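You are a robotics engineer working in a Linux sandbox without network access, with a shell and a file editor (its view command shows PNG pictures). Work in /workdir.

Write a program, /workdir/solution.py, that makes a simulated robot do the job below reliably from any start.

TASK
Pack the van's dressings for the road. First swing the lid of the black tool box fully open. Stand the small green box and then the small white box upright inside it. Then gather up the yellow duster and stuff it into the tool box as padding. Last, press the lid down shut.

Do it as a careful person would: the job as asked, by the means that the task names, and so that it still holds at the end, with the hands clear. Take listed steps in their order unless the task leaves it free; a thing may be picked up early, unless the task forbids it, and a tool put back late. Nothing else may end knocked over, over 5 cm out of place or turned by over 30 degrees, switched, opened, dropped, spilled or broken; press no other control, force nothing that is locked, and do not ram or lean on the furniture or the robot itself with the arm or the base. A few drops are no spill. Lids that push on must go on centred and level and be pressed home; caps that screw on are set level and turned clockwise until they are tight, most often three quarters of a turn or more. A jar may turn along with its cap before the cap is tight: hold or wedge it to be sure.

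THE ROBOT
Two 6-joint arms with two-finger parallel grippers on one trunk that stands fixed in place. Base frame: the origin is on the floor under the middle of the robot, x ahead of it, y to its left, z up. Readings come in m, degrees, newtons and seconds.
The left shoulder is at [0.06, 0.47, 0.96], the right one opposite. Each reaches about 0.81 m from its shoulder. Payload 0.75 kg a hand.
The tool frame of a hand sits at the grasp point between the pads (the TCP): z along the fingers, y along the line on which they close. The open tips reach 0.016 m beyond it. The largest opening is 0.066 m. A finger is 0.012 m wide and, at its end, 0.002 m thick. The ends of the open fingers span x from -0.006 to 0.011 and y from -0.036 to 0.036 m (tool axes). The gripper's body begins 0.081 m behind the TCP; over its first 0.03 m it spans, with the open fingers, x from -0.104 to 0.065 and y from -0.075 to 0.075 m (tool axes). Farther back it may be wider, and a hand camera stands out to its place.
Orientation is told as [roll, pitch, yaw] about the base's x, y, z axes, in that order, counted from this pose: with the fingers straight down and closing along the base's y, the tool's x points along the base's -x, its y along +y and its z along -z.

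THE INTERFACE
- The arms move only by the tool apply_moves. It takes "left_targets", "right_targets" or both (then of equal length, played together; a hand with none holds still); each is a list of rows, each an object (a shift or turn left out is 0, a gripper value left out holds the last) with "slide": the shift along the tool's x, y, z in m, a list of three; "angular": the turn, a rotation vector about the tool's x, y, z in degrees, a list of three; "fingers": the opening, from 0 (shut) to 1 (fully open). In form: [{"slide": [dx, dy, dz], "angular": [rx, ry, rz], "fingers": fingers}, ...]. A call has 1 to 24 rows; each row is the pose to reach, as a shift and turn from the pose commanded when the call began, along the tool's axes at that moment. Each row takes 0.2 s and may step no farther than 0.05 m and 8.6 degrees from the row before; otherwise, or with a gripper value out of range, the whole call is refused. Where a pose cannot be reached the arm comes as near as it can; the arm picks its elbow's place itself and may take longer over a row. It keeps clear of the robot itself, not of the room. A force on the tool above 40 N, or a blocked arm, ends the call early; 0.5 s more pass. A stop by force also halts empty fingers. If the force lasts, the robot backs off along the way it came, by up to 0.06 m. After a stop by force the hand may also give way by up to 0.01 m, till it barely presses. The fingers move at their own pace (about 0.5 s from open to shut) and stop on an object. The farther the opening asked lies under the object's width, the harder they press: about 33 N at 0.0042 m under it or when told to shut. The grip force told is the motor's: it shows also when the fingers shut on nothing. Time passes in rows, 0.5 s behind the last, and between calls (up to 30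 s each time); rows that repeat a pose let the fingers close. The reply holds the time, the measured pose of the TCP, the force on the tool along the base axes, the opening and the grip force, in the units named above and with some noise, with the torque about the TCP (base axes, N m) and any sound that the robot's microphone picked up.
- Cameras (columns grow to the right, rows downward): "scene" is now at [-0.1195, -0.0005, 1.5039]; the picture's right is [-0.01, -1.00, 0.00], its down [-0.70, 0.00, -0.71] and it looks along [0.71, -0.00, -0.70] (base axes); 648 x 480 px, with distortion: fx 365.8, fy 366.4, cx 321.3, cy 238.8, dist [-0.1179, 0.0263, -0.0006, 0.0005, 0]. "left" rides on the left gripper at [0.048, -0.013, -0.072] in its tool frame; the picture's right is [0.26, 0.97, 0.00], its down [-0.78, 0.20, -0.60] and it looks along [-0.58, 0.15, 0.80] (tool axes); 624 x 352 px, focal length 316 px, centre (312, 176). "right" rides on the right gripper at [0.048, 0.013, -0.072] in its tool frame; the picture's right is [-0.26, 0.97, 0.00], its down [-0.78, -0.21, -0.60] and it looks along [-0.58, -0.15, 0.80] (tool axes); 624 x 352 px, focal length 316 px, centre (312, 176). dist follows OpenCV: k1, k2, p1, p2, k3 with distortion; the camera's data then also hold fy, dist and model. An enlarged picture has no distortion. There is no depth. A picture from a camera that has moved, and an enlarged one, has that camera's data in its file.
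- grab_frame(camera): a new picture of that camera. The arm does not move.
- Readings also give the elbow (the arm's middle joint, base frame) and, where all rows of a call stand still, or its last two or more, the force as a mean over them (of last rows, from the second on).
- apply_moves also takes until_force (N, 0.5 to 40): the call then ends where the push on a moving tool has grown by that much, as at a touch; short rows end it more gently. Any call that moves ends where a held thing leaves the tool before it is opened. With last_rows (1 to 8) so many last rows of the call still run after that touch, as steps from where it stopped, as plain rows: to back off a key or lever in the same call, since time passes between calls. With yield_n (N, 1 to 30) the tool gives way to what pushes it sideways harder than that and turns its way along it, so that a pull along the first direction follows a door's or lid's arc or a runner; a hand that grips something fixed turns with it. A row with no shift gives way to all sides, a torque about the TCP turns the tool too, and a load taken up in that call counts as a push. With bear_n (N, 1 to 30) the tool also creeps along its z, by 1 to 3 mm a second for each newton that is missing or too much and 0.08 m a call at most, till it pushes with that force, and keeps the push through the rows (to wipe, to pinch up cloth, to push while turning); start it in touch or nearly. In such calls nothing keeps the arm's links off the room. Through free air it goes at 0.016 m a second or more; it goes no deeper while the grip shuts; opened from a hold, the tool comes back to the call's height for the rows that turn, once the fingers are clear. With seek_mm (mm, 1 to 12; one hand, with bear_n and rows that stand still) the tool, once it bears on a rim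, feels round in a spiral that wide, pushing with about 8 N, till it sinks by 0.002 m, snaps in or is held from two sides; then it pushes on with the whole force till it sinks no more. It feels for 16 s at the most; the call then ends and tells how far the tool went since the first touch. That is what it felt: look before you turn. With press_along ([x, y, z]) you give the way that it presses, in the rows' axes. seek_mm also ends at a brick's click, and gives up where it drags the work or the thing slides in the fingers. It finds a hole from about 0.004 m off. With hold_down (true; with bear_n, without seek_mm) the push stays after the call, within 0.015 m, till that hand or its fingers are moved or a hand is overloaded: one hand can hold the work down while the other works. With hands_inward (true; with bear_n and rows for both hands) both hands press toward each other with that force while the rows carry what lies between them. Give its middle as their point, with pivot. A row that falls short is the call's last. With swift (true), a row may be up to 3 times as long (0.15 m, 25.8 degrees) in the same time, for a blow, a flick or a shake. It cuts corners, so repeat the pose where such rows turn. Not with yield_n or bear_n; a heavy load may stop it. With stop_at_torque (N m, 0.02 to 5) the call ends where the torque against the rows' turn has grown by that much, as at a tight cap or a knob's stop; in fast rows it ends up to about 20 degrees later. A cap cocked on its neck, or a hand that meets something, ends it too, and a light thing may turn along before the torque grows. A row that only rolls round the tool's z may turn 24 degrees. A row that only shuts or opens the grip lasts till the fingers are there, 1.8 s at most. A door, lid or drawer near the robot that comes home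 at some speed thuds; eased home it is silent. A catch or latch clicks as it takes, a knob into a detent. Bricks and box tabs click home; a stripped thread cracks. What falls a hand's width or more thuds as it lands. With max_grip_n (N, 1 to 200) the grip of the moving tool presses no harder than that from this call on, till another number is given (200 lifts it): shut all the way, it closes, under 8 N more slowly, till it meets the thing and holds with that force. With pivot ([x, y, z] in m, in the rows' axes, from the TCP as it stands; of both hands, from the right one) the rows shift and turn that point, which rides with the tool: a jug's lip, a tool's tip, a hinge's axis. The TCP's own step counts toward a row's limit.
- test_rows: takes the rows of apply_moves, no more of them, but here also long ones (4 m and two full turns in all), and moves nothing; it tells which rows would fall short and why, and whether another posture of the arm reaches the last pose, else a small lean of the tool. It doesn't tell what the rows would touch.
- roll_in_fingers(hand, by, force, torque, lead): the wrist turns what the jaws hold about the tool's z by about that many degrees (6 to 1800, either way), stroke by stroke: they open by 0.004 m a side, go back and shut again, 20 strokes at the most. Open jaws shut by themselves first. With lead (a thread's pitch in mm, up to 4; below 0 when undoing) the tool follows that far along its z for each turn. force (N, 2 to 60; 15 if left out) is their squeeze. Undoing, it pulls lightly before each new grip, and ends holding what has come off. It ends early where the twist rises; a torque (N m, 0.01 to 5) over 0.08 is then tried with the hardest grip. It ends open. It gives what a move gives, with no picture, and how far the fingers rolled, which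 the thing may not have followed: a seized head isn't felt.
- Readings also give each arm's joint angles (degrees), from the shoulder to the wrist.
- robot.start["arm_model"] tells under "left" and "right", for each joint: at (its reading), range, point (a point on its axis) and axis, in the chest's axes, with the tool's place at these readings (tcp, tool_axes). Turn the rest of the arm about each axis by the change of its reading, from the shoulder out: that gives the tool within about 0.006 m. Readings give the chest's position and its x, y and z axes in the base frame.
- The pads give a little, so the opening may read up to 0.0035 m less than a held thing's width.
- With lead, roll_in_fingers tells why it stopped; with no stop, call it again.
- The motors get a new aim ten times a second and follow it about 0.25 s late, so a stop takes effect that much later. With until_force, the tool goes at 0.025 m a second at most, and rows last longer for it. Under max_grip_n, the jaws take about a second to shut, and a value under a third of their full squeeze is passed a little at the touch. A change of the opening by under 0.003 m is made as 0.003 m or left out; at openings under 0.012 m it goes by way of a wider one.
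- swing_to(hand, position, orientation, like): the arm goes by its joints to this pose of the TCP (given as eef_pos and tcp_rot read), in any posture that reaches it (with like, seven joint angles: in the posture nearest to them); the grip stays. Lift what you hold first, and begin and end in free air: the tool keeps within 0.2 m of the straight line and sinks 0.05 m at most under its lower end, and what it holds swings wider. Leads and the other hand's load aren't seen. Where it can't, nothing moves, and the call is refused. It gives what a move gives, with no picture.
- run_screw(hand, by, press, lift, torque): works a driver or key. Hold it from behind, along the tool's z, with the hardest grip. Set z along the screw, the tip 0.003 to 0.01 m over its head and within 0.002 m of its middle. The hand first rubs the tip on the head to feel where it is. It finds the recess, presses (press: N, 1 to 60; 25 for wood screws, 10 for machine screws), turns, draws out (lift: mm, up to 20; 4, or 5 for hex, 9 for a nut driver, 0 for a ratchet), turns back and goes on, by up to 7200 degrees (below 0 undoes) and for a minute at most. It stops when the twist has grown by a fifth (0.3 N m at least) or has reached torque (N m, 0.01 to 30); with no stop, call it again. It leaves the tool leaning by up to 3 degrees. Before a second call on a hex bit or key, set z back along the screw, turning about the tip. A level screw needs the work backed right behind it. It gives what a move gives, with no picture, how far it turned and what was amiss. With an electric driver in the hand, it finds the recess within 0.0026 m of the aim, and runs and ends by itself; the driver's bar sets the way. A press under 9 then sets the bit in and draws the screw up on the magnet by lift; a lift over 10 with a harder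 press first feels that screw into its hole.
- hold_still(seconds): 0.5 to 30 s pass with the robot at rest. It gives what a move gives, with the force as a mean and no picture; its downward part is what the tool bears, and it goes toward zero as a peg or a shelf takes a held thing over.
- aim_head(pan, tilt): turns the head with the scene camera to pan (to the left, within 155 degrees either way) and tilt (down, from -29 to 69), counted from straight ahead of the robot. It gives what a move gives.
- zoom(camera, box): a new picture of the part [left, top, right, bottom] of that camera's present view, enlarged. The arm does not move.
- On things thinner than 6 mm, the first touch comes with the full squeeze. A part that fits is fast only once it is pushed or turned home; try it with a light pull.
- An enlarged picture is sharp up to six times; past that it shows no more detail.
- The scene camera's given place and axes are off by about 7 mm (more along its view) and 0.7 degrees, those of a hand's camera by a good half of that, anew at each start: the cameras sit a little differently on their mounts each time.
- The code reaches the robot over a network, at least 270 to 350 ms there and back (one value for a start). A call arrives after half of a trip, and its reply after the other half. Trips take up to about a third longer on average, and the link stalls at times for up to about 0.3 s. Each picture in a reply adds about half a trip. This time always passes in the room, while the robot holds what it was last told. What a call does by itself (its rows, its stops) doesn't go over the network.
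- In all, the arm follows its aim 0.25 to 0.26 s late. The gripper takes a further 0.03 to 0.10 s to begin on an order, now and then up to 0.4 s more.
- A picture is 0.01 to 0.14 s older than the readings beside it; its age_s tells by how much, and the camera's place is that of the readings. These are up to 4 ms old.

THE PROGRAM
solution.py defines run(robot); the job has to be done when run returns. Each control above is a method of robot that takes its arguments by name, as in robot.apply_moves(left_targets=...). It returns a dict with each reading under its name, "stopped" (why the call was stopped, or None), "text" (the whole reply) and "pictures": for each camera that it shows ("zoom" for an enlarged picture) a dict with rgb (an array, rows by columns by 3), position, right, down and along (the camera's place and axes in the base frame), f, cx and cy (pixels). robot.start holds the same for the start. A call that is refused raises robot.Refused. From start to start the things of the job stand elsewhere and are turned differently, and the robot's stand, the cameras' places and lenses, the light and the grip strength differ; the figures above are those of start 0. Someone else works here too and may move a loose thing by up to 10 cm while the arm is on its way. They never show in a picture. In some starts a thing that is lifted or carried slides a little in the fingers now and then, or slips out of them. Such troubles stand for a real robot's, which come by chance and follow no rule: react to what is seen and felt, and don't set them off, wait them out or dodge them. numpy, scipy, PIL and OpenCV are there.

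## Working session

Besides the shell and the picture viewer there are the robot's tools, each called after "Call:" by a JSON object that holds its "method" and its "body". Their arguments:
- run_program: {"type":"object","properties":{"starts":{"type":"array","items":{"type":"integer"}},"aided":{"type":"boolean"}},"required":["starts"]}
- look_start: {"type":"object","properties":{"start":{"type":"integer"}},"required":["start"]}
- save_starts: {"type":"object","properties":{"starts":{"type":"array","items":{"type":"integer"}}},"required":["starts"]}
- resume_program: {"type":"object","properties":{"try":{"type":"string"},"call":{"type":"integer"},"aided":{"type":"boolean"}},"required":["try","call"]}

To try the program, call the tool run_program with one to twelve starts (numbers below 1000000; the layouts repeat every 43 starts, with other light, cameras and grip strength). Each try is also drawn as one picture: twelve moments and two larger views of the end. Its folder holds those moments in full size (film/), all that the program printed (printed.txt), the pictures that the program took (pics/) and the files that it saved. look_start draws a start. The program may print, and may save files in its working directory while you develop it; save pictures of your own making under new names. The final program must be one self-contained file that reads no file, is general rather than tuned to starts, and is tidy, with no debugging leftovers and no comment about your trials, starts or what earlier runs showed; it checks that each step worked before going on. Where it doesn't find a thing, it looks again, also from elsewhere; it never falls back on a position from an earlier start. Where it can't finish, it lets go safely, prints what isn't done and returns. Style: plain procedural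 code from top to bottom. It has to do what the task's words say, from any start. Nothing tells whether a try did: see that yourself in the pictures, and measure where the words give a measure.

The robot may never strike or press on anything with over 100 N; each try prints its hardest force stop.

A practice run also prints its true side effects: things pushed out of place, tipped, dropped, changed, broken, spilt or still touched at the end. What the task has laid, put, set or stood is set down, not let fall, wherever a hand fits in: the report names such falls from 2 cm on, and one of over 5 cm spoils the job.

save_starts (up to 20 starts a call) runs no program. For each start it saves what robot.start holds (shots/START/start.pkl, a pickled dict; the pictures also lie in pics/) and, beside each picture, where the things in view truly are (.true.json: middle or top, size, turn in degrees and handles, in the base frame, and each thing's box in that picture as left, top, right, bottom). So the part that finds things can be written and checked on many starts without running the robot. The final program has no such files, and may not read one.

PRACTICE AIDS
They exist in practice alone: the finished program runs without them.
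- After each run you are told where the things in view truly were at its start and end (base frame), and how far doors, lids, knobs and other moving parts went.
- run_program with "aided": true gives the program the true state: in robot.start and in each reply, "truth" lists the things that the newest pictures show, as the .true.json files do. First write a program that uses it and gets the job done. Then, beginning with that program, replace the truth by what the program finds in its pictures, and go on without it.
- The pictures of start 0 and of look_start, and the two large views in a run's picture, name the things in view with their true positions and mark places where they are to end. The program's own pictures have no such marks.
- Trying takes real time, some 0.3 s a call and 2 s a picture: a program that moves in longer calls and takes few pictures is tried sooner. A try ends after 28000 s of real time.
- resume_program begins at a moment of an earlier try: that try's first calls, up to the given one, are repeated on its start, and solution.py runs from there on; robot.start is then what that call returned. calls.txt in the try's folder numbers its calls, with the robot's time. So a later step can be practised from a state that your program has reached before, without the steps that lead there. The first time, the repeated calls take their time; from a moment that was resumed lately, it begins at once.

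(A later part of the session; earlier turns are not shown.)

```bash
cd /workdir && wc -l src/*.py && cat src/a_head.py src/b_geom.py src/c_path.py
```

```text
   53 src/a_head.py
  220 src/b_geom.py
   72 src/c_path.py
  145 src/d_move.py
  277 src/e_plan.py
  357 src/f_see.py
  316 src/g_steps.py
 1440 total
"""Pack the van's dressings: open the tool box, stand two cartons in it, add the duster, shut it.

Lengths are in metres and angles in radians. A pose is a pair (position, axes) in the base frame.
The tool box's own frame has x along its length and y towards its hinge. A point of the lid is
given as (along the hinge, out from the hinge, up from the lid's rim).
"""
import functools
import itertools

import cv2
import numpy as np
from scipy import ndimage
from scipy.spatial.transform import Rotation

rad = np.radians
UP = np.array([0.0, 0.0, 1.0])
FINGERS_DOWN = np.diag([-1.0, 1.0, -1.0])

TABLE_Z = 0.88
TABLE_DEPTH = 0.365
BOX_HALF = np.array([0.197, 0.1])
BOX_HEIGHT = 0.123
BOX_FLOOR = 0.004
HINGE = np.array([0.0, 0.106, 0.124])
LID_REACH = 0.207
LID_DEPTH = 0.05
LID_OPEN = rad(105)
LID_POISED = rad(67)
LID_HELD = rad(72)
LID_FALLS = rad(52)
CARTONS = {"green": np.array([0.066, 0.04, 0.065]), "white": np.array([0.066, 0.04, 0.08])}

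SHOULDER = {"left": np.array([0.06, 0.47, 0.96]), "right": np.array([0.06, -0.47, 0.96])}
OTHER = {"left": "right", "right": "left"}
UPPER_ARM = np.array([0.06, 0.0, 0.3])
FOREARM = 0.3
HAND = 0.2
TIP = 0.016
WIDEST = 0.066
DECK_Z = 0.833
DECK_MIDDLE = np.array([-0.0315, 0.0, DECK_Z - 0.001])
DECK_HALF = np.array([0.2095, 0.602, 0.001])
MOUNT_ERROR = np.array([0.007, 0.007, 0.007, 0.012, 0.012, 0.012])
HOME = rad([0, -19.3, 91, 0, 109, 0])
EYE = np.array([0.048, 0.0, -0.072])
SIGHT = np.array([-0.4, 0.0, 0.917])
LOOK = (0.02, 0, -0.065)
JOINT_LOW = rad([-110, -60, 24, -150, 14, -166])
JOINT_HIGH = rad([110, 62, 152, 150, 118, 166])


class Failed(Exception):
    """A step that cannot be finished."""


# ---------------------------------------------------------------- geometry

def turn(axis, angle):
    """Rotation matrices about x (0), y (1) or z (2), for one angle or an array of them."""
    angle = np.asarray(angle, float)
    i, j = (axis + 1) % 3, (axis + 2) % 3
    m = np.zeros(angle.shape + (3, 3))
    m[..., axis, axis] = 1
    m[..., i, i] = m[..., j, j] = np.cos(angle)
    m[..., j, i] = np.sin(angle)
    m[..., i, j] = -np.sin(angle)
    return m


def apply(axes, vectors):
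    return (axes @ np.asarray(vectors, float)[..., None])[..., 0]


def grid(*values):
    """All combinations of the values, one flat array for each argument."""
    return [v.ravel() for v in np.meshgrid(*values, indexing="ij")]


def tool_axes(heading, tilt, roll=0.0):
    """Fingers tilted from straight down towards a heading, then rolled about their own line."""
    return turn(2, heading) @ turn(1, -np.asarray(tilt)) @ FINGERS_DOWN @ turn(2, roll)


def ground(x):
    """The height of what a thing at this x stands on: the robot's deck or the table."""
    return np.where(x < DECK_MIDDLE[0] + DECK_HALF[0], DECK_Z, TABLE_Z)


def box_pose(box):
    return np.array([box[0], box[1], TABLE_Z]), turn(2, box[2])


def box_point(box, points):
    origin, axes = box_pose(box)
    return origin + apply(axes, points)


def in_box_frame(box, points):
    origin, axes = box_pose(box)
    return (points - origin) @ axes


def lid_pose(box, angle):
    """The hinge's middle and the lid's axes; the second axis runs from the hinge to the front."""
    return box_point(box, HINGE), turn(2, box[2]) @ turn(0, -np.asarray(angle)) @ turn(2, np.pi)


def lid_point(box, angle, points):
    origin, axes = lid_pose(box, angle)
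    return origin + apply(axes, points)


# ---------------------------------------------------------------- the arms

def link_poses(side, q):
    """Poses of upper arm, forearm, lower forearm, wrist and tool for rows of joint angles."""
    upper = turn(2, q[..., 0]) @ turn(1, q[..., 1])
    fore = upper @ turn(1, q[..., 2] - np.pi / 2)
    lower = fore @ turn(0, q[..., 3])
    wrist = lower @ turn(1, q[..., 4])
    tool = wrist @ turn(0, q[..., 5]) @ turn(1, np.pi / 2)
    elbow = SHOULDER[side] + upper @ UPPER_ARM
    centre = elbow + FOREARM * fore[..., 0]
    shoulder = np.broadcast_to(SHOULDER[side], elbow.shape)
    return [(shoulder, upper), (elbow, fore), (centre, lower), (centre, wrist),
            (centre + HAND * tool[..., 2], tool)]


def tool_pose(side, q):
    return link_poses(side, np.asarray(q))[-1]


def joints_for(side, position, axes):
    """Elbow-up joint angles for tool poses; out of reach, the elbow comes out beyond its limit."""
    arm = position - HAND * axes[..., 2] - SHOULDER[side]
    out, up = np.hypot(arm[..., 0], arm[..., 1]), arm[..., 2]
    length = np.linalg.norm(UPPER_ARM)
    span = np.minimum(np.hypot(out, up), length + FOREARM)
    rise = np.arctan2(up, out) + np.arccos(
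        np.clip((length ** 2 + span ** 2 - FOREARM ** 2) / (2 * length * span), -1, 1))
    slope = np.arctan2(up - length * np.sin(rise), out - length * np.cos(rise))
    waist = np.arctan2(arm[..., 1], arm[..., 0])
    shoulder = np.arctan2(UPPER_ARM[2], UPPER_ARM[0]) - rise
    m = np.swapaxes(turn(2, waist) @ turn(1, -slope), -1, -2) @ axes @ turn(1, -np.pi / 2)
    return np.stack([waist, shoulder, np.pi / 2 - shoulder - slope,
                     np.arctan2(m[..., 1, 0], -m[..., 2, 0]), np.arccos(np.clip(m[..., 0, 0], -1, 1)),
                     np.arctan2(m[..., 0, 1], m[..., 0, 2])], -1)


def within_limits(q):
    bracket_on_forearm = (np.abs(q[..., 5]) > rad(105)) & (q[..., 4] > rad(100))
    return np.all((q > JOINT_LOW) & (q < JOINT_HIGH), -1) & ~bracket_on_forearm


def finger_balls(opening):
    """Balls (x, y, z, radius) in the tool frame that cover both fingers."""
    slices = [(0.002, 0.001, 0.012, 0.004), (0.005, 0.003, 0.002, 0.005), (0.008, 0.006, -0.011, 0.007),
              (0.011, 0.011, -0.026, 0.009), (0.015, 0.019, -0.046, 0.012), (0.012, 0.02, -0.067, 0.012)]
    return np.array([(0.001 + a * x, b * (opening / 2 + y), z, r)
                     for x, y, z, r in slices for a in (-1, 1) for b in (-1, 1)])


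LINK_BALLS = [
    np.array([(0, 0, z, 0.026) for z in (0.14, 0.18, 0.22)]
             + [(x, y, 0.29, 0.034) for x in (0.0, 0.045) for y in (-0.022, 0.022)]),
    np.array([(x, y, 0, 0.029) for x in (0.02, 0.055) for y in (-0.022, 0.022)]
             + [(x, 0, 0, 0.024) for x in (0.09, 0.115, 0.14, 0.165, 0.19)]),
    np.array([(x, y, 0, 0.026) for x in (-0.078, -0.052, -0.026, 0.0) for y in (-0.016, 0.016)]),
    np.array([(x, y, 0, 0.024) for x in (0.025, 0.05) for y in (-0.014, 0.014)]),
    np.array([(x * (0.021 - 0.18 * abs(y)), y, -0.092, 0.013)
              for x in (-1, 1) for y in (-0.064, -0.043, -0.021, 0.0, 0.021, 0.043, 0.064)]
             + [(0.054, -0.014, -0.08, 0.014), (0.054, 0.014, -0.08, 0.014), (-0.012, 0, -0.12, 0.028),
                (-0.058, 0, -0.132, 0.016), (-0.092, 0, -0.122, 0.03)])]


def arm_balls(side, q, opening, load=None):
    """Centres and radii of the balls that cover the arm, then the fingers, then any load."""
    poses = link_poses(side, q)
    parts = list(zip(poses, LINK_BALLS))
    if opening is not None:
        parts.append((poses[-1], finger_balls(opening)))
    if load is not None:
        parts.append(((poses[-1][0], np.eye(3)) if load["hangs"] else poses[-1], load["balls"]))
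    centres = [p[..., None, :] + balls[:, :3] @ np.swapaxes(axes, -1, -2) for (p, axes), balls in parts]
    return np.concatenate(centres, -2), np.concatenate([balls[:, 3] for _, balls in parts])


# ---------------------------------------------------------------- obstacles

def block(pose, low, high):
    """A cuboid as (centre, axes, half size), from two opposite corners in a frame."""
    low, high = np.array(low, float), np.array(high, float)
    return pose[0] + pose[1] @ (low + high) / 2, pose[1], np.abs(high - low) / 2


def room_blocks(world):
    """The table, the pegboard with its hooks and what hangs on them, and the robot's own trunk."""
    base = (np.zeros(3), np.eye(3))
    back = world["back"]
    return [block(base, (back - TABLE_DEPTH, -2, 0), (2, 2, TABLE_Z)),
            block(base, (back - 0.014, -2, TABLE_Z + 0.21), (2, 2, 3)),
            block(base, (back - 0.08, -2, TABLE_Z + 0.4), (2, -0.1, 3)),
            block(base, (back - 0.08, -2, TABLE_Z + 0.46), (2, 2, 3)),
            block(base, (back + 0.01, -2, 0), (2, 2, 3)),
            block(base, (-1, -0.15, 0), (-0.03, 0.15, 3))]


def tub_blocks(box):
    pose = box_pose(box)
    x, y = BOX_HALF
    return ([block(pose, (s * (x - 0.008), -y, 0), (s * x, y, BOX_HEIGHT)) for s in (-1, 1)]
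            + [block(pose, (-x, s * (y - 0.008), 0), (x, s * (y + 0.003), BOX_HEIGHT)) for s in (-1, 1)])


def lid_blocks(box, angle, hollow=False):
    """The lid's shell (or just its top and front), its carrying handle and its two latch plates."""
    pose = lid_pose(box, angle)
    x = BOX_HALF[0]
    shell = [(0.003, LID_DEPTH - 0.005), (LID_REACH - 0.006, 0)] if hollow else [(0.003, 0)]
    return ([block(pose, (-x, y, z), (x, LID_REACH, LID_DEPTH)) for y, z in shell]
            + [block(pose, (-0.07, 0.095, LID_DEPTH), (0.07, 0.117, LID_DEPTH + 0.033))]
            + [block(pose, (s * 0.09, LID_REACH, -0.013), (s * 0.135, LID_REACH + 0.005, 0.025)) for s in (-1, 1)])


def arm_blocks(side, q):
    return [block(pose, (balls[:, :3] - balls[:, 3:]).min(0), (balls[:, :3] + balls[:, 3:]).max(0))
            for pose, balls in zip(link_poses(side, q), LINK_BALLS)]


def carton_block(carton):
    return carton["centre"], carton["axes"], carton["size"] / 2


def carton_balls(size):
    """Balls that fill a carton, about its middle."""
    return np.array([(*(np.array(corner) * (size / 2 - 0.009)), 0.011)
                     for corner in itertools.product((-1, 0, 1), (-1, 1), (-1, 0, 1))])


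def obstacles(world, without=()):
    blocks = room_blocks(world)
    if "tub" not in without:
        blocks += tub_blocks(world["box"])
    if "lid" not in without:
        blocks += lid_blocks(world["box"], world["lid"])
    return blocks + [carton_block(c) for name, c in world["cartons"].items() if name not in without]


def distance_to(blocks, centres, radii):
    """The least gap between any ball and any block, for each row of balls."""
    centres = centres.astype(np.float32)
    gaps = np.full(centres.shape[:-1], 9, np.float32)
    for middle, axes, half in blocks:
        d = np.abs((centres - np.float32(middle)) @ np.float32(axes)) - np.float32(half)
        deepest = np.maximum(np.maximum(d[..., 0], d[..., 1]), d[..., 2])
        np.maximum(d, 0, out=d)
        np.minimum(gaps, np.sqrt(np.einsum("...i,...i", d, d)) + np.minimum(deepest, 0), out=gaps)
    return (gaps - radii).min(-1)


def clearance(side, q, blocks, opening, load=None):
    """Free room round the arm for rows of joint angles; -1 where the joints are out of range."""
    q = np.atleast_2d(q)
    room = np.full(len(q), -1.0)
    good = np.flatnonzero(within_limits(q))
    for i in range(0, len(good), 500):
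        rows = good[i:i + 500]
        centres, radii = arm_balls(side, q[rows], opening, load)
        hand = slice(len(LINK_BALLS[0]) + len(LINK_BALLS[1]), None)
        own_base = np.linalg.norm(centres[:, hand] - SHOULDER[side], axis=-1) - radii[hand] - 0.1
        room[rows] = np.min([distance_to(blocks, centres, radii), own_base.min(-1),
                             (centres[..., 2] - radii).min(-1) - DECK_Z], 0)
    return room


# ---------------------------------------------------------------- paths

LEVER = np.array([0.5, 0.5, 0.35, 0.15, 0.2, 0.15])


def stride(a, b):
    """About how far the hand travels between two sets of joint angles."""
    return np.linalg.norm((a - b) * LEVER, axis=-1)


def between(a, b, step):
    return np.linspace(a, b, int(np.ceil(stride(a, b) / step)) + 1)[1:]


def grow_trees(start, goal, free, rng, tries):
    """Join two postures by growing a random tree from each; None if they do not meet."""
    trees = [[[start]], [[goal]]]
    for i in range(tries):
        target = start + rng.uniform() * (goal - start) + rng.normal(size=6) * rad([18, 22, 22, 35, 28, 35])
        target = np.clip(target, JOINT_LOW + 0.02, JOINT_HIGH - 0.02)
        ends = {}
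        for k in (i % 2, 1 - i % 2):
            branch = trees[k][np.argmin(stride(np.array([b[-1] for b in trees[k]]), target))]
            steps = between(branch[-1], target, 0.012)
            passed = int(np.cumprod(free(steps)).sum())
            if passed == 0:
                break
            trees[k] += [branch + [steps[n]] for n in range(passed - 1, -1, -6)]
            ends[k] = branch + [steps[passed - 1]]
            target = steps[passed - 1]
            if len(ends) == 2 and passed == len(steps):
                return ends[0] + ends[1][-2::-1]
    return None


def shorten(path, free, rng):
    for _ in range(40):
        dense = np.vstack([path[:1]] + [between(a, b, 0.02) for a, b in zip(path, path[1:])])
        i, j = np.sort(rng.choice(len(dense), 2, replace=False))
        if free(between(dense[i], dense[j], 0.012)).all():
            path = list(dense[:i + 1]) + list(dense[j:])
    return path


def plan_path(start, goal, room, least=0.005):
    """Postures from start to goal with as wide a berth as can be found, or None."""
    rng = np.random.default_rng(0)
    at_start, at_goal = room(np.array([start, goal])) - 0.003
    for margin in (0.04, 0.028, 0.019, 0.012, 0.005):
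        if margin < least:
            break

        def free(q):
            need = np.minimum(at_start + 0.15 * stride(q, start), at_goal + 0.15 * stride(q, goal))
            return room(q) >= np.minimum(need, margin)

        if stride(start, goal) < 0.005 or free(between(start, goal, 0.012)).all():
            return [start, goal]
        path = grow_trees(start, goal, free, rng, 250)
        if path is not None:
            return shorten(path, free, rng)
    return None


def straight(side, a, b, step=0.008):
    """Postures that carry the tool along a straight line from pose a to pose b."""
    spin = Rotation.from_matrix(a[1].T @ b[1]).as_rotvec()
    count = int(np.ceil(max(np.linalg.norm(b[0] - a[0]) / step, np.linalg.norm(spin) / rad(3), 1)))
    t = np.linspace(0, 1, count + 1)[:, None]
    return joints_for(side, a[0] + t * (b[0] - a[0]), a[1] @ Rotation.from_rotvec(t * spin).as_matrix())
```

```bash
cd /workdir && cat src/d_move.py src/e_plan.py
```

```text
# ---------------------------------------------------------------- moving

def call(job, control, **arguments):
    reply = getattr(job["robot"], control)(**arguments)
    job["clicked"] |= "click" in reply["text"]
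    if "t" in reply:
        job["reply"] = reply
    return reply


def reading_signs(side):
    return np.array([1, 1, 1, 1, 1, 1] if side == "right" else [-1, 1, 1, -1, 1, -1])


def joints_now(job, side):
    return rad(np.delete(job["reply"][side + "_joint angles"], 2)) * reading_signs(side)


def pose_now(job, side):
    return tool_pose(side, joints_now(job, side))


def grip_width(job, side):
    return job["reply"][side + "_grip_width"]


def lead(side, q, slack):
    """How far a command has to run ahead of each joint, against friction and the arm's weight."""
    reach = np.linalg.norm((tool_pose(side, q)[0] - SHOULDER[side])[:2])
    return rad(slack * [0.2, 0.4 + reach, 0.55, 0.1, 0.3, 0.1] - [0, 2.5 * reach, 0, 0, 0, 0])


def take_over(job, side):
    """Command the posture that the arm is in, so that later rows count from a known pose."""
    arm = job[side]
    q = joints_now(job, side)
    arm.update(q=q, slack=np.zeros(6), trim=np.zeros(6), sent=q + lead(side, q, np.zeros(6)))
    position, axes = tool_pose(side, arm["sent"])
    try:
        call(job, "swing_to", hand=side, position=position.tolist(),
             orientation=Rotation.from_matrix(axes @ FINGERS_DOWN).as_euler("xyz", degrees=True).tolist(),
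             like=list(job["reply"][side + "_joint angles"]))
    except job["robot"].Refused:
        arm["sent"] = q


def rows_to(job, side, commands):
    origin, axes = tool_pose(side, job[side]["sent"])
    positions, turns = tool_pose(side, commands)
    spins = Rotation.from_matrix(axes.T @ turns).as_rotvec(degrees=True)
    return [{"slide": slide.tolist(), "angular": spin.tolist(), "fingers": job[side]["opening"] / WIDEST}
            for slide, spin in zip((positions - origin) @ axes, spins)]


def send(job, side, commands, **options):
    """Play joint commands as rows. False if the arm was stopped or fell short."""
    arm = job[side]
    rows = []
    for command in commands:
        last = rows[-1] if rows else arm["sent"]
        (p0, a0), (p1, a1) = tool_pose(side, last), tool_pose(side, command)
        parts = max(np.linalg.norm(p1 - p0) / 0.045, Rotation.from_matrix(a0.T @ a1).magnitude() / rad(7.8), 1)
        rows += list(np.linspace(last, command, int(np.ceil(parts)) + 1)[1:])
    for i in range(0, len(rows), 24):
        batch = np.array(rows[i:i + 24])
        reply = call(job, "apply_moves", **{side + "_targets": rows_to(job, side, batch)}, **options)
        arm["sent"] = batch[-1]
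        if reply["stopped"] or "out of reach" in reply["text"]:
            take_over(job, side)
            return False
    return True


def follow(job, side, path, pace=0.03, **options):
    """Move through the postures, about `pace` for each row."""
    arm = job[side]
    path = np.vstack([arm["q"], path])
    along = np.concatenate([[0], np.cumsum(stride(path[1:], path[:-1]))])
    marks = np.linspace(0, along[-1], int(along[-1] / pace) + 2)[1:]
    commands = []
    for q in np.stack([np.interp(marks, along, joint) for joint in path.T], -1):
        arm["slack"] = np.clip(arm["slack"] + (q - arm["q"]) / rad(0.4), -1, 1)
        arm["trim"] = arm["trim"] * np.exp(-stride(q, arm["q"]) / 0.2)
        arm["q"] = q
        commands.append(q + lead(side, q, arm["slack"]) + arm["trim"])
    return send(job, side, commands + commands[-1:], **options)


def lag(job, side):
    return np.linalg.norm(pose_now(job, side)[0] - tool_pose(side, job[side]["q"])[0])


def settle(job, side, within=0.003):
    """Take out what is left between the wanted and the measured posture."""
    arm = job[side]
    for _ in range(3):
        if lag(job, side) < within:
            return
        miss = arm["q"] - joints_now(job, side)
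        way = np.sign(miss) * (np.abs(miss) * LEVER > 0.0012)
        arm["trim"] = arm["trim"] + np.clip(miss, -0.02, 0.02) * (way * arm["slack"] > 0.9)
        arm["slack"] = np.where(way != 0, way, arm["slack"])
        send(job, side, [arm["q"] + lead(side, arm["q"], arm["slack"]) + arm["trim"]] * 2)


def slide_through(job, side, poses, pace=0.025, **options):
    """Carry the tool from pose to pose on straight lines, without a halt."""
    poses = [tool_pose(side, job[side]["q"])] + list(poses)
    path = np.vstack([straight(side, a, b) for a, b in zip(poses, poses[1:])])
    usable = np.all((path > JOINT_LOW - rad(6)) & (path < JOINT_HIGH + rad(4)), -1)
    usable[1:] &= stride(path[1:], path[:-1]) < 0.1
    count = int(np.cumprod(usable).sum())
    return count > 1 and follow(job, side, path[1:count], pace, **options) and count == len(path)


def pressing(job, side, way, force):
    """The options that make a move push along a direction with that force."""
    return {"bear_n": force, "press_along": (way @ tool_pose(side, job[side]["sent"])[1]).tolist()}


def bear(job, side, way, force, rows, **options):
    """Creep along a direction till the tool pushes with that force."""
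    return send(job, side, [job[side]["sent"]] * rows, **pressing(job, side, way, force), **options)


def reach(job, side, pose, pace=0.025):
    """Slide to a pose, also past a stop that the joints' friction causes. False if the tool is held back."""
    return any(slide_through(job, side, [pose], pace) for _ in range(3)) and lag(job, side) < 0.012


def set_fingers(job, side, opening, **options):
    job[side]["opening"] = opening
    return send(job, side, [job[side]["sent"]] * 2, **options)


def travel(job, side, goal, blocks=None, load=None, pace=0.045):
    """Go to a posture by a way that clears everything."""
    blocks = (blocks or obstacles(job)) + arm_blocks(OTHER[side], job[OTHER[side]]["q"])
    opening = grip_width(job, side)
    path = plan_path(job[side]["q"], goal, lambda q: clearance(side, q, blocks, opening, load))
    if path is None:
        raise Failed(f"the {side} arm has no clear way")
    return follow(job, side, np.array(path), pace)


# ---------------------------------------------------------------- choosing poses

HEADINGS = rad(np.arange(-180, 180, 15))
ROLLS = rad([0, 90, 180, 270])
RELEASE = 0.056


def shifted(pose, shift=(0, 0, 0), own=(0, 0, 0)):
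    """A pose moved along the base's axes and along its own."""
    return pose[0] + shift + apply(pose[1], own), pose[1]


def reachable(side, stages):
    """Postures for stages of (poses, obstacles, opening), and which candidates the arm can follow."""
    postures = np.array([joints_for(side, *poses) for poses, _, _ in stages])
    return postures, within_limits(postures).all(0) & (np.abs(np.diff(postures, axis=0)) < rad(45)).all((0, 2))


def room_along(side, stages, postures):
    room = np.ones(postures.shape[1])
    for q, (_, blocks, opening) in zip(postures, stages):
        alive = room > -0.02
        room[alive] = np.minimum(room[alive], clearance(side, q[alive], blocks, opening))
    return room


def worth(room, ample):
    return np.minimum(room, ample) + np.minimum(room - 0.012, 0)


def choose(job, stages, poses, cost, ample, sides=("left", "right")):
    """The arm and the series of poses with the most room (up to ample) for the least cost."""
    best = {"score": -1.0, "room": -1.0}
    for side in sides:
        postures, usable = reachable(side, stages)
        total = cost + 0.0005 * np.abs(postures[0] - HOME)[:, 3:].sum(-1)
        total += 0.02 * np.maximum(rad([50, 35]) - postures[..., [2, 4]].min(0), 0).sum(-1)
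        total += job["variety"] * job["random"].random(len(total))
        order = np.flatnonzero(usable)[np.argsort(total[usable])]
        for rows in np.split(order, range(400, len(order), 400)):
            if len(rows) == 0 or ample - total[rows[0]] <= best["score"]:
                break
            room = room_along(side, stages, postures[:, rows])
            score = worth(room, ample) - total[rows]
            if score.max() > best["score"]:
                k = rows[np.argmax(score)]
                best = {"side": side, "score": score.max(), "room": room[np.argmax(score)], "index": k,
                        "poses": [(p[k], axes[k]) for p, axes in poses]}
    return best


def plan_look(job, point):
    """A pose from which a hand's camera looks steeply down on a point, past the tool box."""
    distance, heading, tilt, roll = grid([0.18, 0.23, 0.28], HEADINGS, rad(np.arange(0, 76, 15)), ROLLS)
    axes = tool_axes(heading, tilt, roll)
    sight = apply(axes, SIGHT)
    pose = (point - distance[:, None] * sight - apply(axes, EYE), axes)
    ray = point - np.linspace(0.03, 0.18, 8)[:, None] * sight[:, None]
    gap = distance_to(tub_blocks(job["box"]) + lid_blocks(job["box"], job["lid"]), ray, 0)
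    cost = 0.02 * np.abs(np.arccos(-sight[:, 2]) - rad(20)) + 0.5 * np.maximum(0.04 - gap, 0) + 0.05 * distance
    return choose(job, [(pose, obstacles(job), WIDEST)], [pose], cost, 0.03)


def against_lid(box, angle, spots, axes, opens, gap=0.0):
    """Tool poses in which the shut fingers lie against the lid, from inside or from outside."""
    origin, frame = lid_pose(box, angle)
    balls = finger_balls(0.0)
    tcp = spots - TIP * (frame.T @ axes)[..., 2]
    x, y, z = np.moveaxis(tcp[:, None] + balls[:, :3] @ np.swapaxes(frame.T @ axes, -1, -2), -1, 0)
    radius = balls[:, 3]
    inset = np.minimum(BOX_HALF[0] - np.abs(x), LID_REACH - y)
    if opens:
        face = np.where((inset > radius + 0.008) & (gap == 0), LID_DEPTH - 0.005, -gap)
        shift = np.where(inset > -radius / 2, face - radius - z, np.inf).min(-1)
    else:
        shift = np.where(inset > -radius / 2, LID_DEPTH + gap + radius - z, -np.inf).max(-1)
    return origin + apply(frame, tcp + shift[:, None] * UP), axes


def plan_lid_push(job, angles, holder=None):
    """Shut fingers, well inside the lid's sweep, that push it through these angles, clear of an arm that holds it."""
    opens = angles[-1] > angles[0]
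    x, y, gap, heading, tilt, roll = grid([-0.165, -0.12, 0.12, 0.165], [0.09, 0.12, 0.15, 0.18], [0.016, 0.032],
                                          HEADINGS, rad(np.arange(0, 121, 15)), rad(np.arange(0, 360, 45)))
    spots, axes = np.stack([x, y, 0 * x], -1), tool_axes(heading, tilt, roll)
    poses = [against_lid(job["box"], angles[0], spots, axes, opens, gap[:, None])]
    stages = [(poses[0], obstacles(job) + (arm_blocks(holder, job[holder]["q"]) if holder else []), 0.0)]
    for angle in angles:
        poses.append(against_lid(job["box"], angle, spots, axes, opens))
        stages += [(poses[-1], obstacles({**job, "lid": angle}), None), (poses[-1], obstacles(job, ["lid"]), 0.0)]
    hinge, frame = lid_pose(job["box"], np.mean(angles))
    radius = np.linalg.norm(np.cross(shifted(poses[0], own=(0, 0, TIP))[0] - hinge, frame[:, 0]), axis=-1)
    cost = 0.004 * (1 - np.abs(axes[..., 2] @ frame[:, 2])) + 0.05 * (0.18 - y) + 3 * np.maximum(radius - 0.188, 0)
    return choose(job, stages, poses, cost, 0.03, [OTHER[holder]] if holder else SHOULDER)


def plan_lid_pinch(job, side):
    """A pinch on the lid's side wall that turns it almost to its balance, for the other hand to get behind it."""
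    y, skew, tilt, along, roll = grid([0.15, 0.165], rad([-20, -10, 0, 10, 20]), rad(np.arange(50, 91, 10)),
                                      [0, 0.5, 1], [0, np.pi])
    end = np.sign((SHOULDER[side] - SHOULDER[OTHER[side]]) @ lid_pose(job["box"], 0)[1][:, 0])
    spots = np.stack([end * (BOX_HALF[0] - 0.002) + 0 * y, y, 0.008 + 0 * y], -1)
    angles = np.linspace(job["lid"], LID_HELD, 3)
    poses = [(lid_point(job["box"], angle, spots),
              tool_axes(job["box"][2] + np.pi / 2 + skew, tilt + along * (job["lid"] - angle), roll))
             for angle in angles]
    poses = [shifted(poses[0], own=(0, 0, -0.07))] + poses + [shifted(poses[-1], -0.005 * UP, (0, 0, -0.06))]
    stages = [(poses[0], obstacles(job), RELEASE), (poses[-1], obstacles({**job, "lid": LID_HELD}), RELEASE)]
    for angle, pose in zip(angles, poses[1:]):
        stages += [(pose, obstacles({**job, "lid": angle}), None),
                   (pose, obstacles(job, ["lid"]) + lid_blocks(job["box"], angle, hollow=True), 0.004)]
    plan = choose(job, stages, poses, 0.02 * np.abs(skew) + 0.15 * (0.165 - y) + 0.01 * (1 - along), 0.018, [side])
    if "poses" in plan:
        holding = {**job, "lid": LID_HELD, side: {"q": joints_for(side, *plan["poses"][-2])}}
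        push = plan_lid_push(holding, [LID_HELD, LID_FALLS], side)
        plan.update(score=plan["score"] + push["score"], room=min(plan["room"], push["room"]))
    return plan


def plan_lid_press(job):
    """Shut fingertips, as upright as may be, on the front of the lowered lid."""
    x, heading, tilt, roll = grid(np.linspace(-0.15, 0.15, 7), HEADINGS, rad(np.arange(0, 61, 7.5)), ROLLS)
    touch = shifted((lid_point(job["box"], job["lid"], np.stack([x, 0.172 + 0 * x, LID_DEPTH + 0 * x], -1)),
                     tool_axes(heading, tilt, roll)), own=(0, 0, -TIP))
    poses = [shifted(touch, 0.035 * UP), touch]
    stages = [(poses[0], obstacles(job), 0.0), (shifted(touch, -0.02 * UP), obstacles(job), None)]
    return choose(job, stages, poses, 0.015 * tilt + 0.02 * np.abs(x), ample=0.015)


def plan_box_shift(job, distance):
    """Shut fingertips at the wall that faces the robot, which slide the box that far along x."""
    heading, tilt, roll = grid(HEADINGS, rad(np.arange(0, 76, 7.5)), ROLLS)
    way, towards = np.sign(distance), -box_pose(job["box"])[1][0, :2]
    reach = np.min((BOX_HALF - 0.004 + 0.008 * way) / np.maximum(np.abs(towards), 1e-6))
    tips = np.tile(box_point(job["box"], [*(towards * reach), BOX_HEIGHT - 0.025]), (len(tilt), 1))
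    touch = shifted((tips, tool_axes(heading, tilt, roll)), own=(0, 0, -TIP))
    poses = [shifted(touch, shift) for shift in ((-0.035 * way, 0, 0.05), (-0.035 * way, 0, 0), (distance, 0, 0))]
    moved = {**job, "box": job["box"] + (distance, 0, 0)}
    stages = [(poses[0], obstacles(job), 0.0), (poses[1], obstacles(job), 0.0), (poses[2], obstacles(moved), None),
              (shifted(poses[2], (-0.015 * way, 0, 0)), obstacles(moved), 0.0)]
    return choose(job, stages, poses, 0.01 * np.abs(touch[1][:, 0, 2]) + 0.003 * tilt, ample=0.012)


def carton_grips():
    """Ways to hold a carton, as poses from the middle of its top, and what each costs."""
    tilt, roll, along, depth = grid(rad(np.arange(-60, 61, 15)), [0, np.pi], [-0.017, 0, 0.017], [0.005, 0.016])
    cost = 0.15 * np.abs(along) + 0.4 * (0.016 - depth) + 0.003 * tilt ** 2
    return np.stack([along, 0 * along, -depth], -1), tool_axes(0 * tilt, tilt, roll), cost


def grip_poses(tops, frames, points, axes):
    return tops + apply(frames, points), frames @ axes


def carton_top(carton):
    return carton["centre"] + carton["axes"][:, 2] * carton["size"][2] / 2


def rate_picks(job, side, name):
    """For each grip: the best score for picking the carton up with it, and how to go about it."""
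    carton = job["cartons"][name]
    points, axes, grip_cost = carton_grips()
    grip, lean, twist = grid(np.arange(len(points)), rad([0, -8, 8, -16, 16]), rad([0, -10, 10, -20, 20]))
    slanted = turn(2, twist) @ turn(0, lean) @ axes[grip]
    pose = grip_poses(carton_top(carton), carton["axes"], points[grip], slanted)
    openings = np.array([WIDEST, RELEASE])
    rooms = np.full((len(grip), 2), -1.0)
    for k, opening in enumerate(openings):
        stages = [(p, obstacles(job, [name]), opening)
                  for p in (shifted(pose, own=LOOK), pose, shifted(pose, 0.04 * UP))]
        postures, usable = reachable(side, stages)
        rooms[usable, k] = room_along(side, stages, postures[:, usable])
    eye_height = shifted(pose, own=EYE + LOOK)[0][:, 2] - carton_top(carton)[2]
    cost = grip_cost[grip] + 0.02 * np.abs(lean) + 0.012 * np.abs(twist) + 0.15 * np.maximum(0.05 - eye_height, 0)
    cost = cost[:, None] + 0.5 * (WIDEST - openings)
    score = (worth(rooms, 0.02) - cost).reshape(len(points), -1)
    best = np.argmax(score, 1) + np.arange(len(points)) * score.shape[1]
    return [{"side": side, "score": score.flat[k], "room": rooms.flat[k], "opening": openings[k % 2],
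             "point": points[grip[k // 2]], "axes": slanted[k // 2], "held": axes[grip[k // 2]]} for k in best]


def box_spots(job, name):
    """Places for a carton on the box's floor, towards the chosen end: tops, frames and costs."""
    x, y, yaw = grid(np.linspace(-0.063, 0.147, 11), np.linspace(-0.051, 0.051, 7), HEADINGS)
    tops = box_point(job["box"], np.stack([job["end"] * x, y, 0 * x + BOX_FLOOR + CARTONS[name][2]], -1))
    frames = turn(2, job["box"][2] + yaw)
    balls = carton_balls(CARTONS[name])
    centres = (tops - UP * (CARTONS[name][2] / 2 - 0.03))[:, None] + balls[:, :3] @ np.swapaxes(frames, -1, -2)
    gap = distance_to(obstacles(job, [name]), centres, balls[:, 3])
    cost = 0.07 * (0.147 - x) + 0.6 * np.maximum(0.02 - gap, 0)
    return tops[gap > 0.008], frames[gap > 0.008], cost[gap > 0.008]


def deck_spots(name, side, grip):
    """Places on the robot's own deck from which this arm can take a carton with this grip."""
    y, yaw = grid([-0.1, 0.0, 0.1], HEADINGS)
    tops, frames = np.stack([0.07 + 0 * y, y, 0 * y + DECK_Z + CARTONS[name][2]], -1), turn(2, yaw)
    pose = grip_poses(tops, frames, grip["point"], grip["held"])
    stages = [(shifted(pose, own=LOOK), [], WIDEST), (pose, [], WIDEST), (shifted(pose, 0.04 * UP), [], WIDEST)]
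    postures, usable = reachable(side, stages)
    cost = 0.03 * ~usable + 0.002 * np.abs(postures[1] - HOME)[:, 3:].sum(-1)
    return tops, frames, cost - cost.min()


def plan_placing(job, side, name, spots, picks):
    """The best of these picks together with a spot to stand the carton on."""
    tops, frames, cost = spots
    pick, spot = grid(np.arange(len(picks)), np.arange(len(tops)))
    points, axes, scores = (np.array([p[key] for p in picks])[pick] for key in ("point", "held", "score"))
    pose = grip_poses(tops[spot], frames[spot], points, axes)
    poses = [shifted(pose, h * UP) for h in (0.1, 0.05, 0)]
    plan = choose(job, [(p, obstacles(job, [name]), RELEASE) for p in poses], poses, cost[spot] - scores, 0.02, [side])
    if "index" in plan:
        k = plan["index"]
        plan.update(pick=picks[pick[k]], carton={"centre": tops[spot[k]] - UP * CARTONS[name][2] / 2,
                                                 "axes": frames[spot[k]], "size": CARTONS[name]})
    return plan


def plan_transfer(job, name):
    """How to get a carton into the box: straight, or by way of the deck for a new grip."""
    spots = box_spots(job, name)
    free = [{"score": -cost, "point": point, "held": axes} for point, axes, cost in zip(*carton_grips())]
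    final = max((plan_placing(job, side, name, spots, free) for side in SHOULDER), key=lambda p: p["score"])
    plans = []
    for side in SHOULDER:
        picks = [pick for pick in rate_picks(job, side, name) if pick["room"] > 0]
        if not picks or "pick" not in final:
            continue
        plan = plan_placing(job, side, name, spots, picks)
        plans.append({**plan, "ends": plan.get("carton")})
        if job["cartons"][name]["centre"][2] > TABLE_Z:
            plan = plan_placing(job, side, name, deck_spots(name, final["side"], final["pick"]), picks)
            plans.append({**plan, "ends": final["carton"], "score": plan["score"] + final["score"] - 0.028})
    return max(plans, key=lambda plan: plan["score"], default={"score": -1.0, "room": -1.0})


def plan_duster_lift(job, side, point):
    """An upright pinch near a point of the duster, and a lift till the cloth hangs free."""
    dx, dy, yaw, tilt = grid([-0.02, 0, 0.02], [-0.02, 0, 0.02, 0.04], HEADINGS, rad([0, 15, 30, 45]))
    waist = np.arctan2(*(point - SHOULDER[side])[1::-1])
    tips = point + np.stack([dx, dy, 0 * dx], -1)
    poses = [(tips + (TIP + h) * UP, tool_axes(waist + 0 * yaw, t * tilt, yaw))
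             for h, t in ((0.06, 0), (0, 0), (0.1, 0.2), (0.18, 0.6), (0.26, 1))]
    stages = [(pose, obstacles(job), opening) for pose, opening in zip(poses, (WIDEST, None, 0.0, 0.0, 0.0))]
    cost = 0.2 * np.hypot(dx, dy) + 0.004 * np.abs(np.sin(yaw)) + 0.002 * tilt
    return choose(job, stages, poses, cost, 0.02, [side])


def plan_duster_drop(job, side):
    """A way straight down into the free part of the box, deep enough to draw the cloth in."""
    x, low, heading, more, last, roll = grid(np.linspace(-0.1, 0.1, 9), [0.05, 0.08, 0.11, 0.14], HEADINGS,
                                             rad([0, 20, 40, 60]), rad([0, 15, 30, 45, 60]), ROLLS)
    foot = box_point(job["box"], np.stack([x, 0 * x, 0 * x], -1))
    poses = [(foot + (low + t * (0.35 - low))[:, None] * UP, tool_axes(heading, last + t * t * more, roll))
             for t in (1, 0.75, 0.5, 0.25, 0)]
    stages = [(pose, obstacles(job), 0.0) for pose in poses[:3]] + [(pose, obstacles(job), 0.03) for pose in poses[3:]]
    crowding = sum(np.maximum(0.11 - np.linalg.norm((foot - c["centre"])[:, :2], axis=-1), 0)
                   for c in job["cartons"].values())
    cost = 0.15 * crowding + 0.3 * np.maximum(np.abs(x) - 0.075, 0) + 0.15 * low + 0.002 * more
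    return choose(job, stages, poses, cost, 0.02, [side])


def choose_end(job):
    """The end of the open box at which the cartons best stand, with the duster beside them."""
    scores = {}
    for end in (-1, 1):
        world = {**job, "end": end, "cartons": dict(job["cartons"])}
        scores[end] = 0
        for name in job["cartons"]:
            plan = plan_transfer(world, name)
            scores[end] += plan["score"]
            world["cartons"][name] = plan.get("ends") or world["cartons"][name]
        scores[end] += 0.5 * max(plan_duster_drop(world, "left")["score"], -0.02)
    return max(scores, key=scores.get)
```

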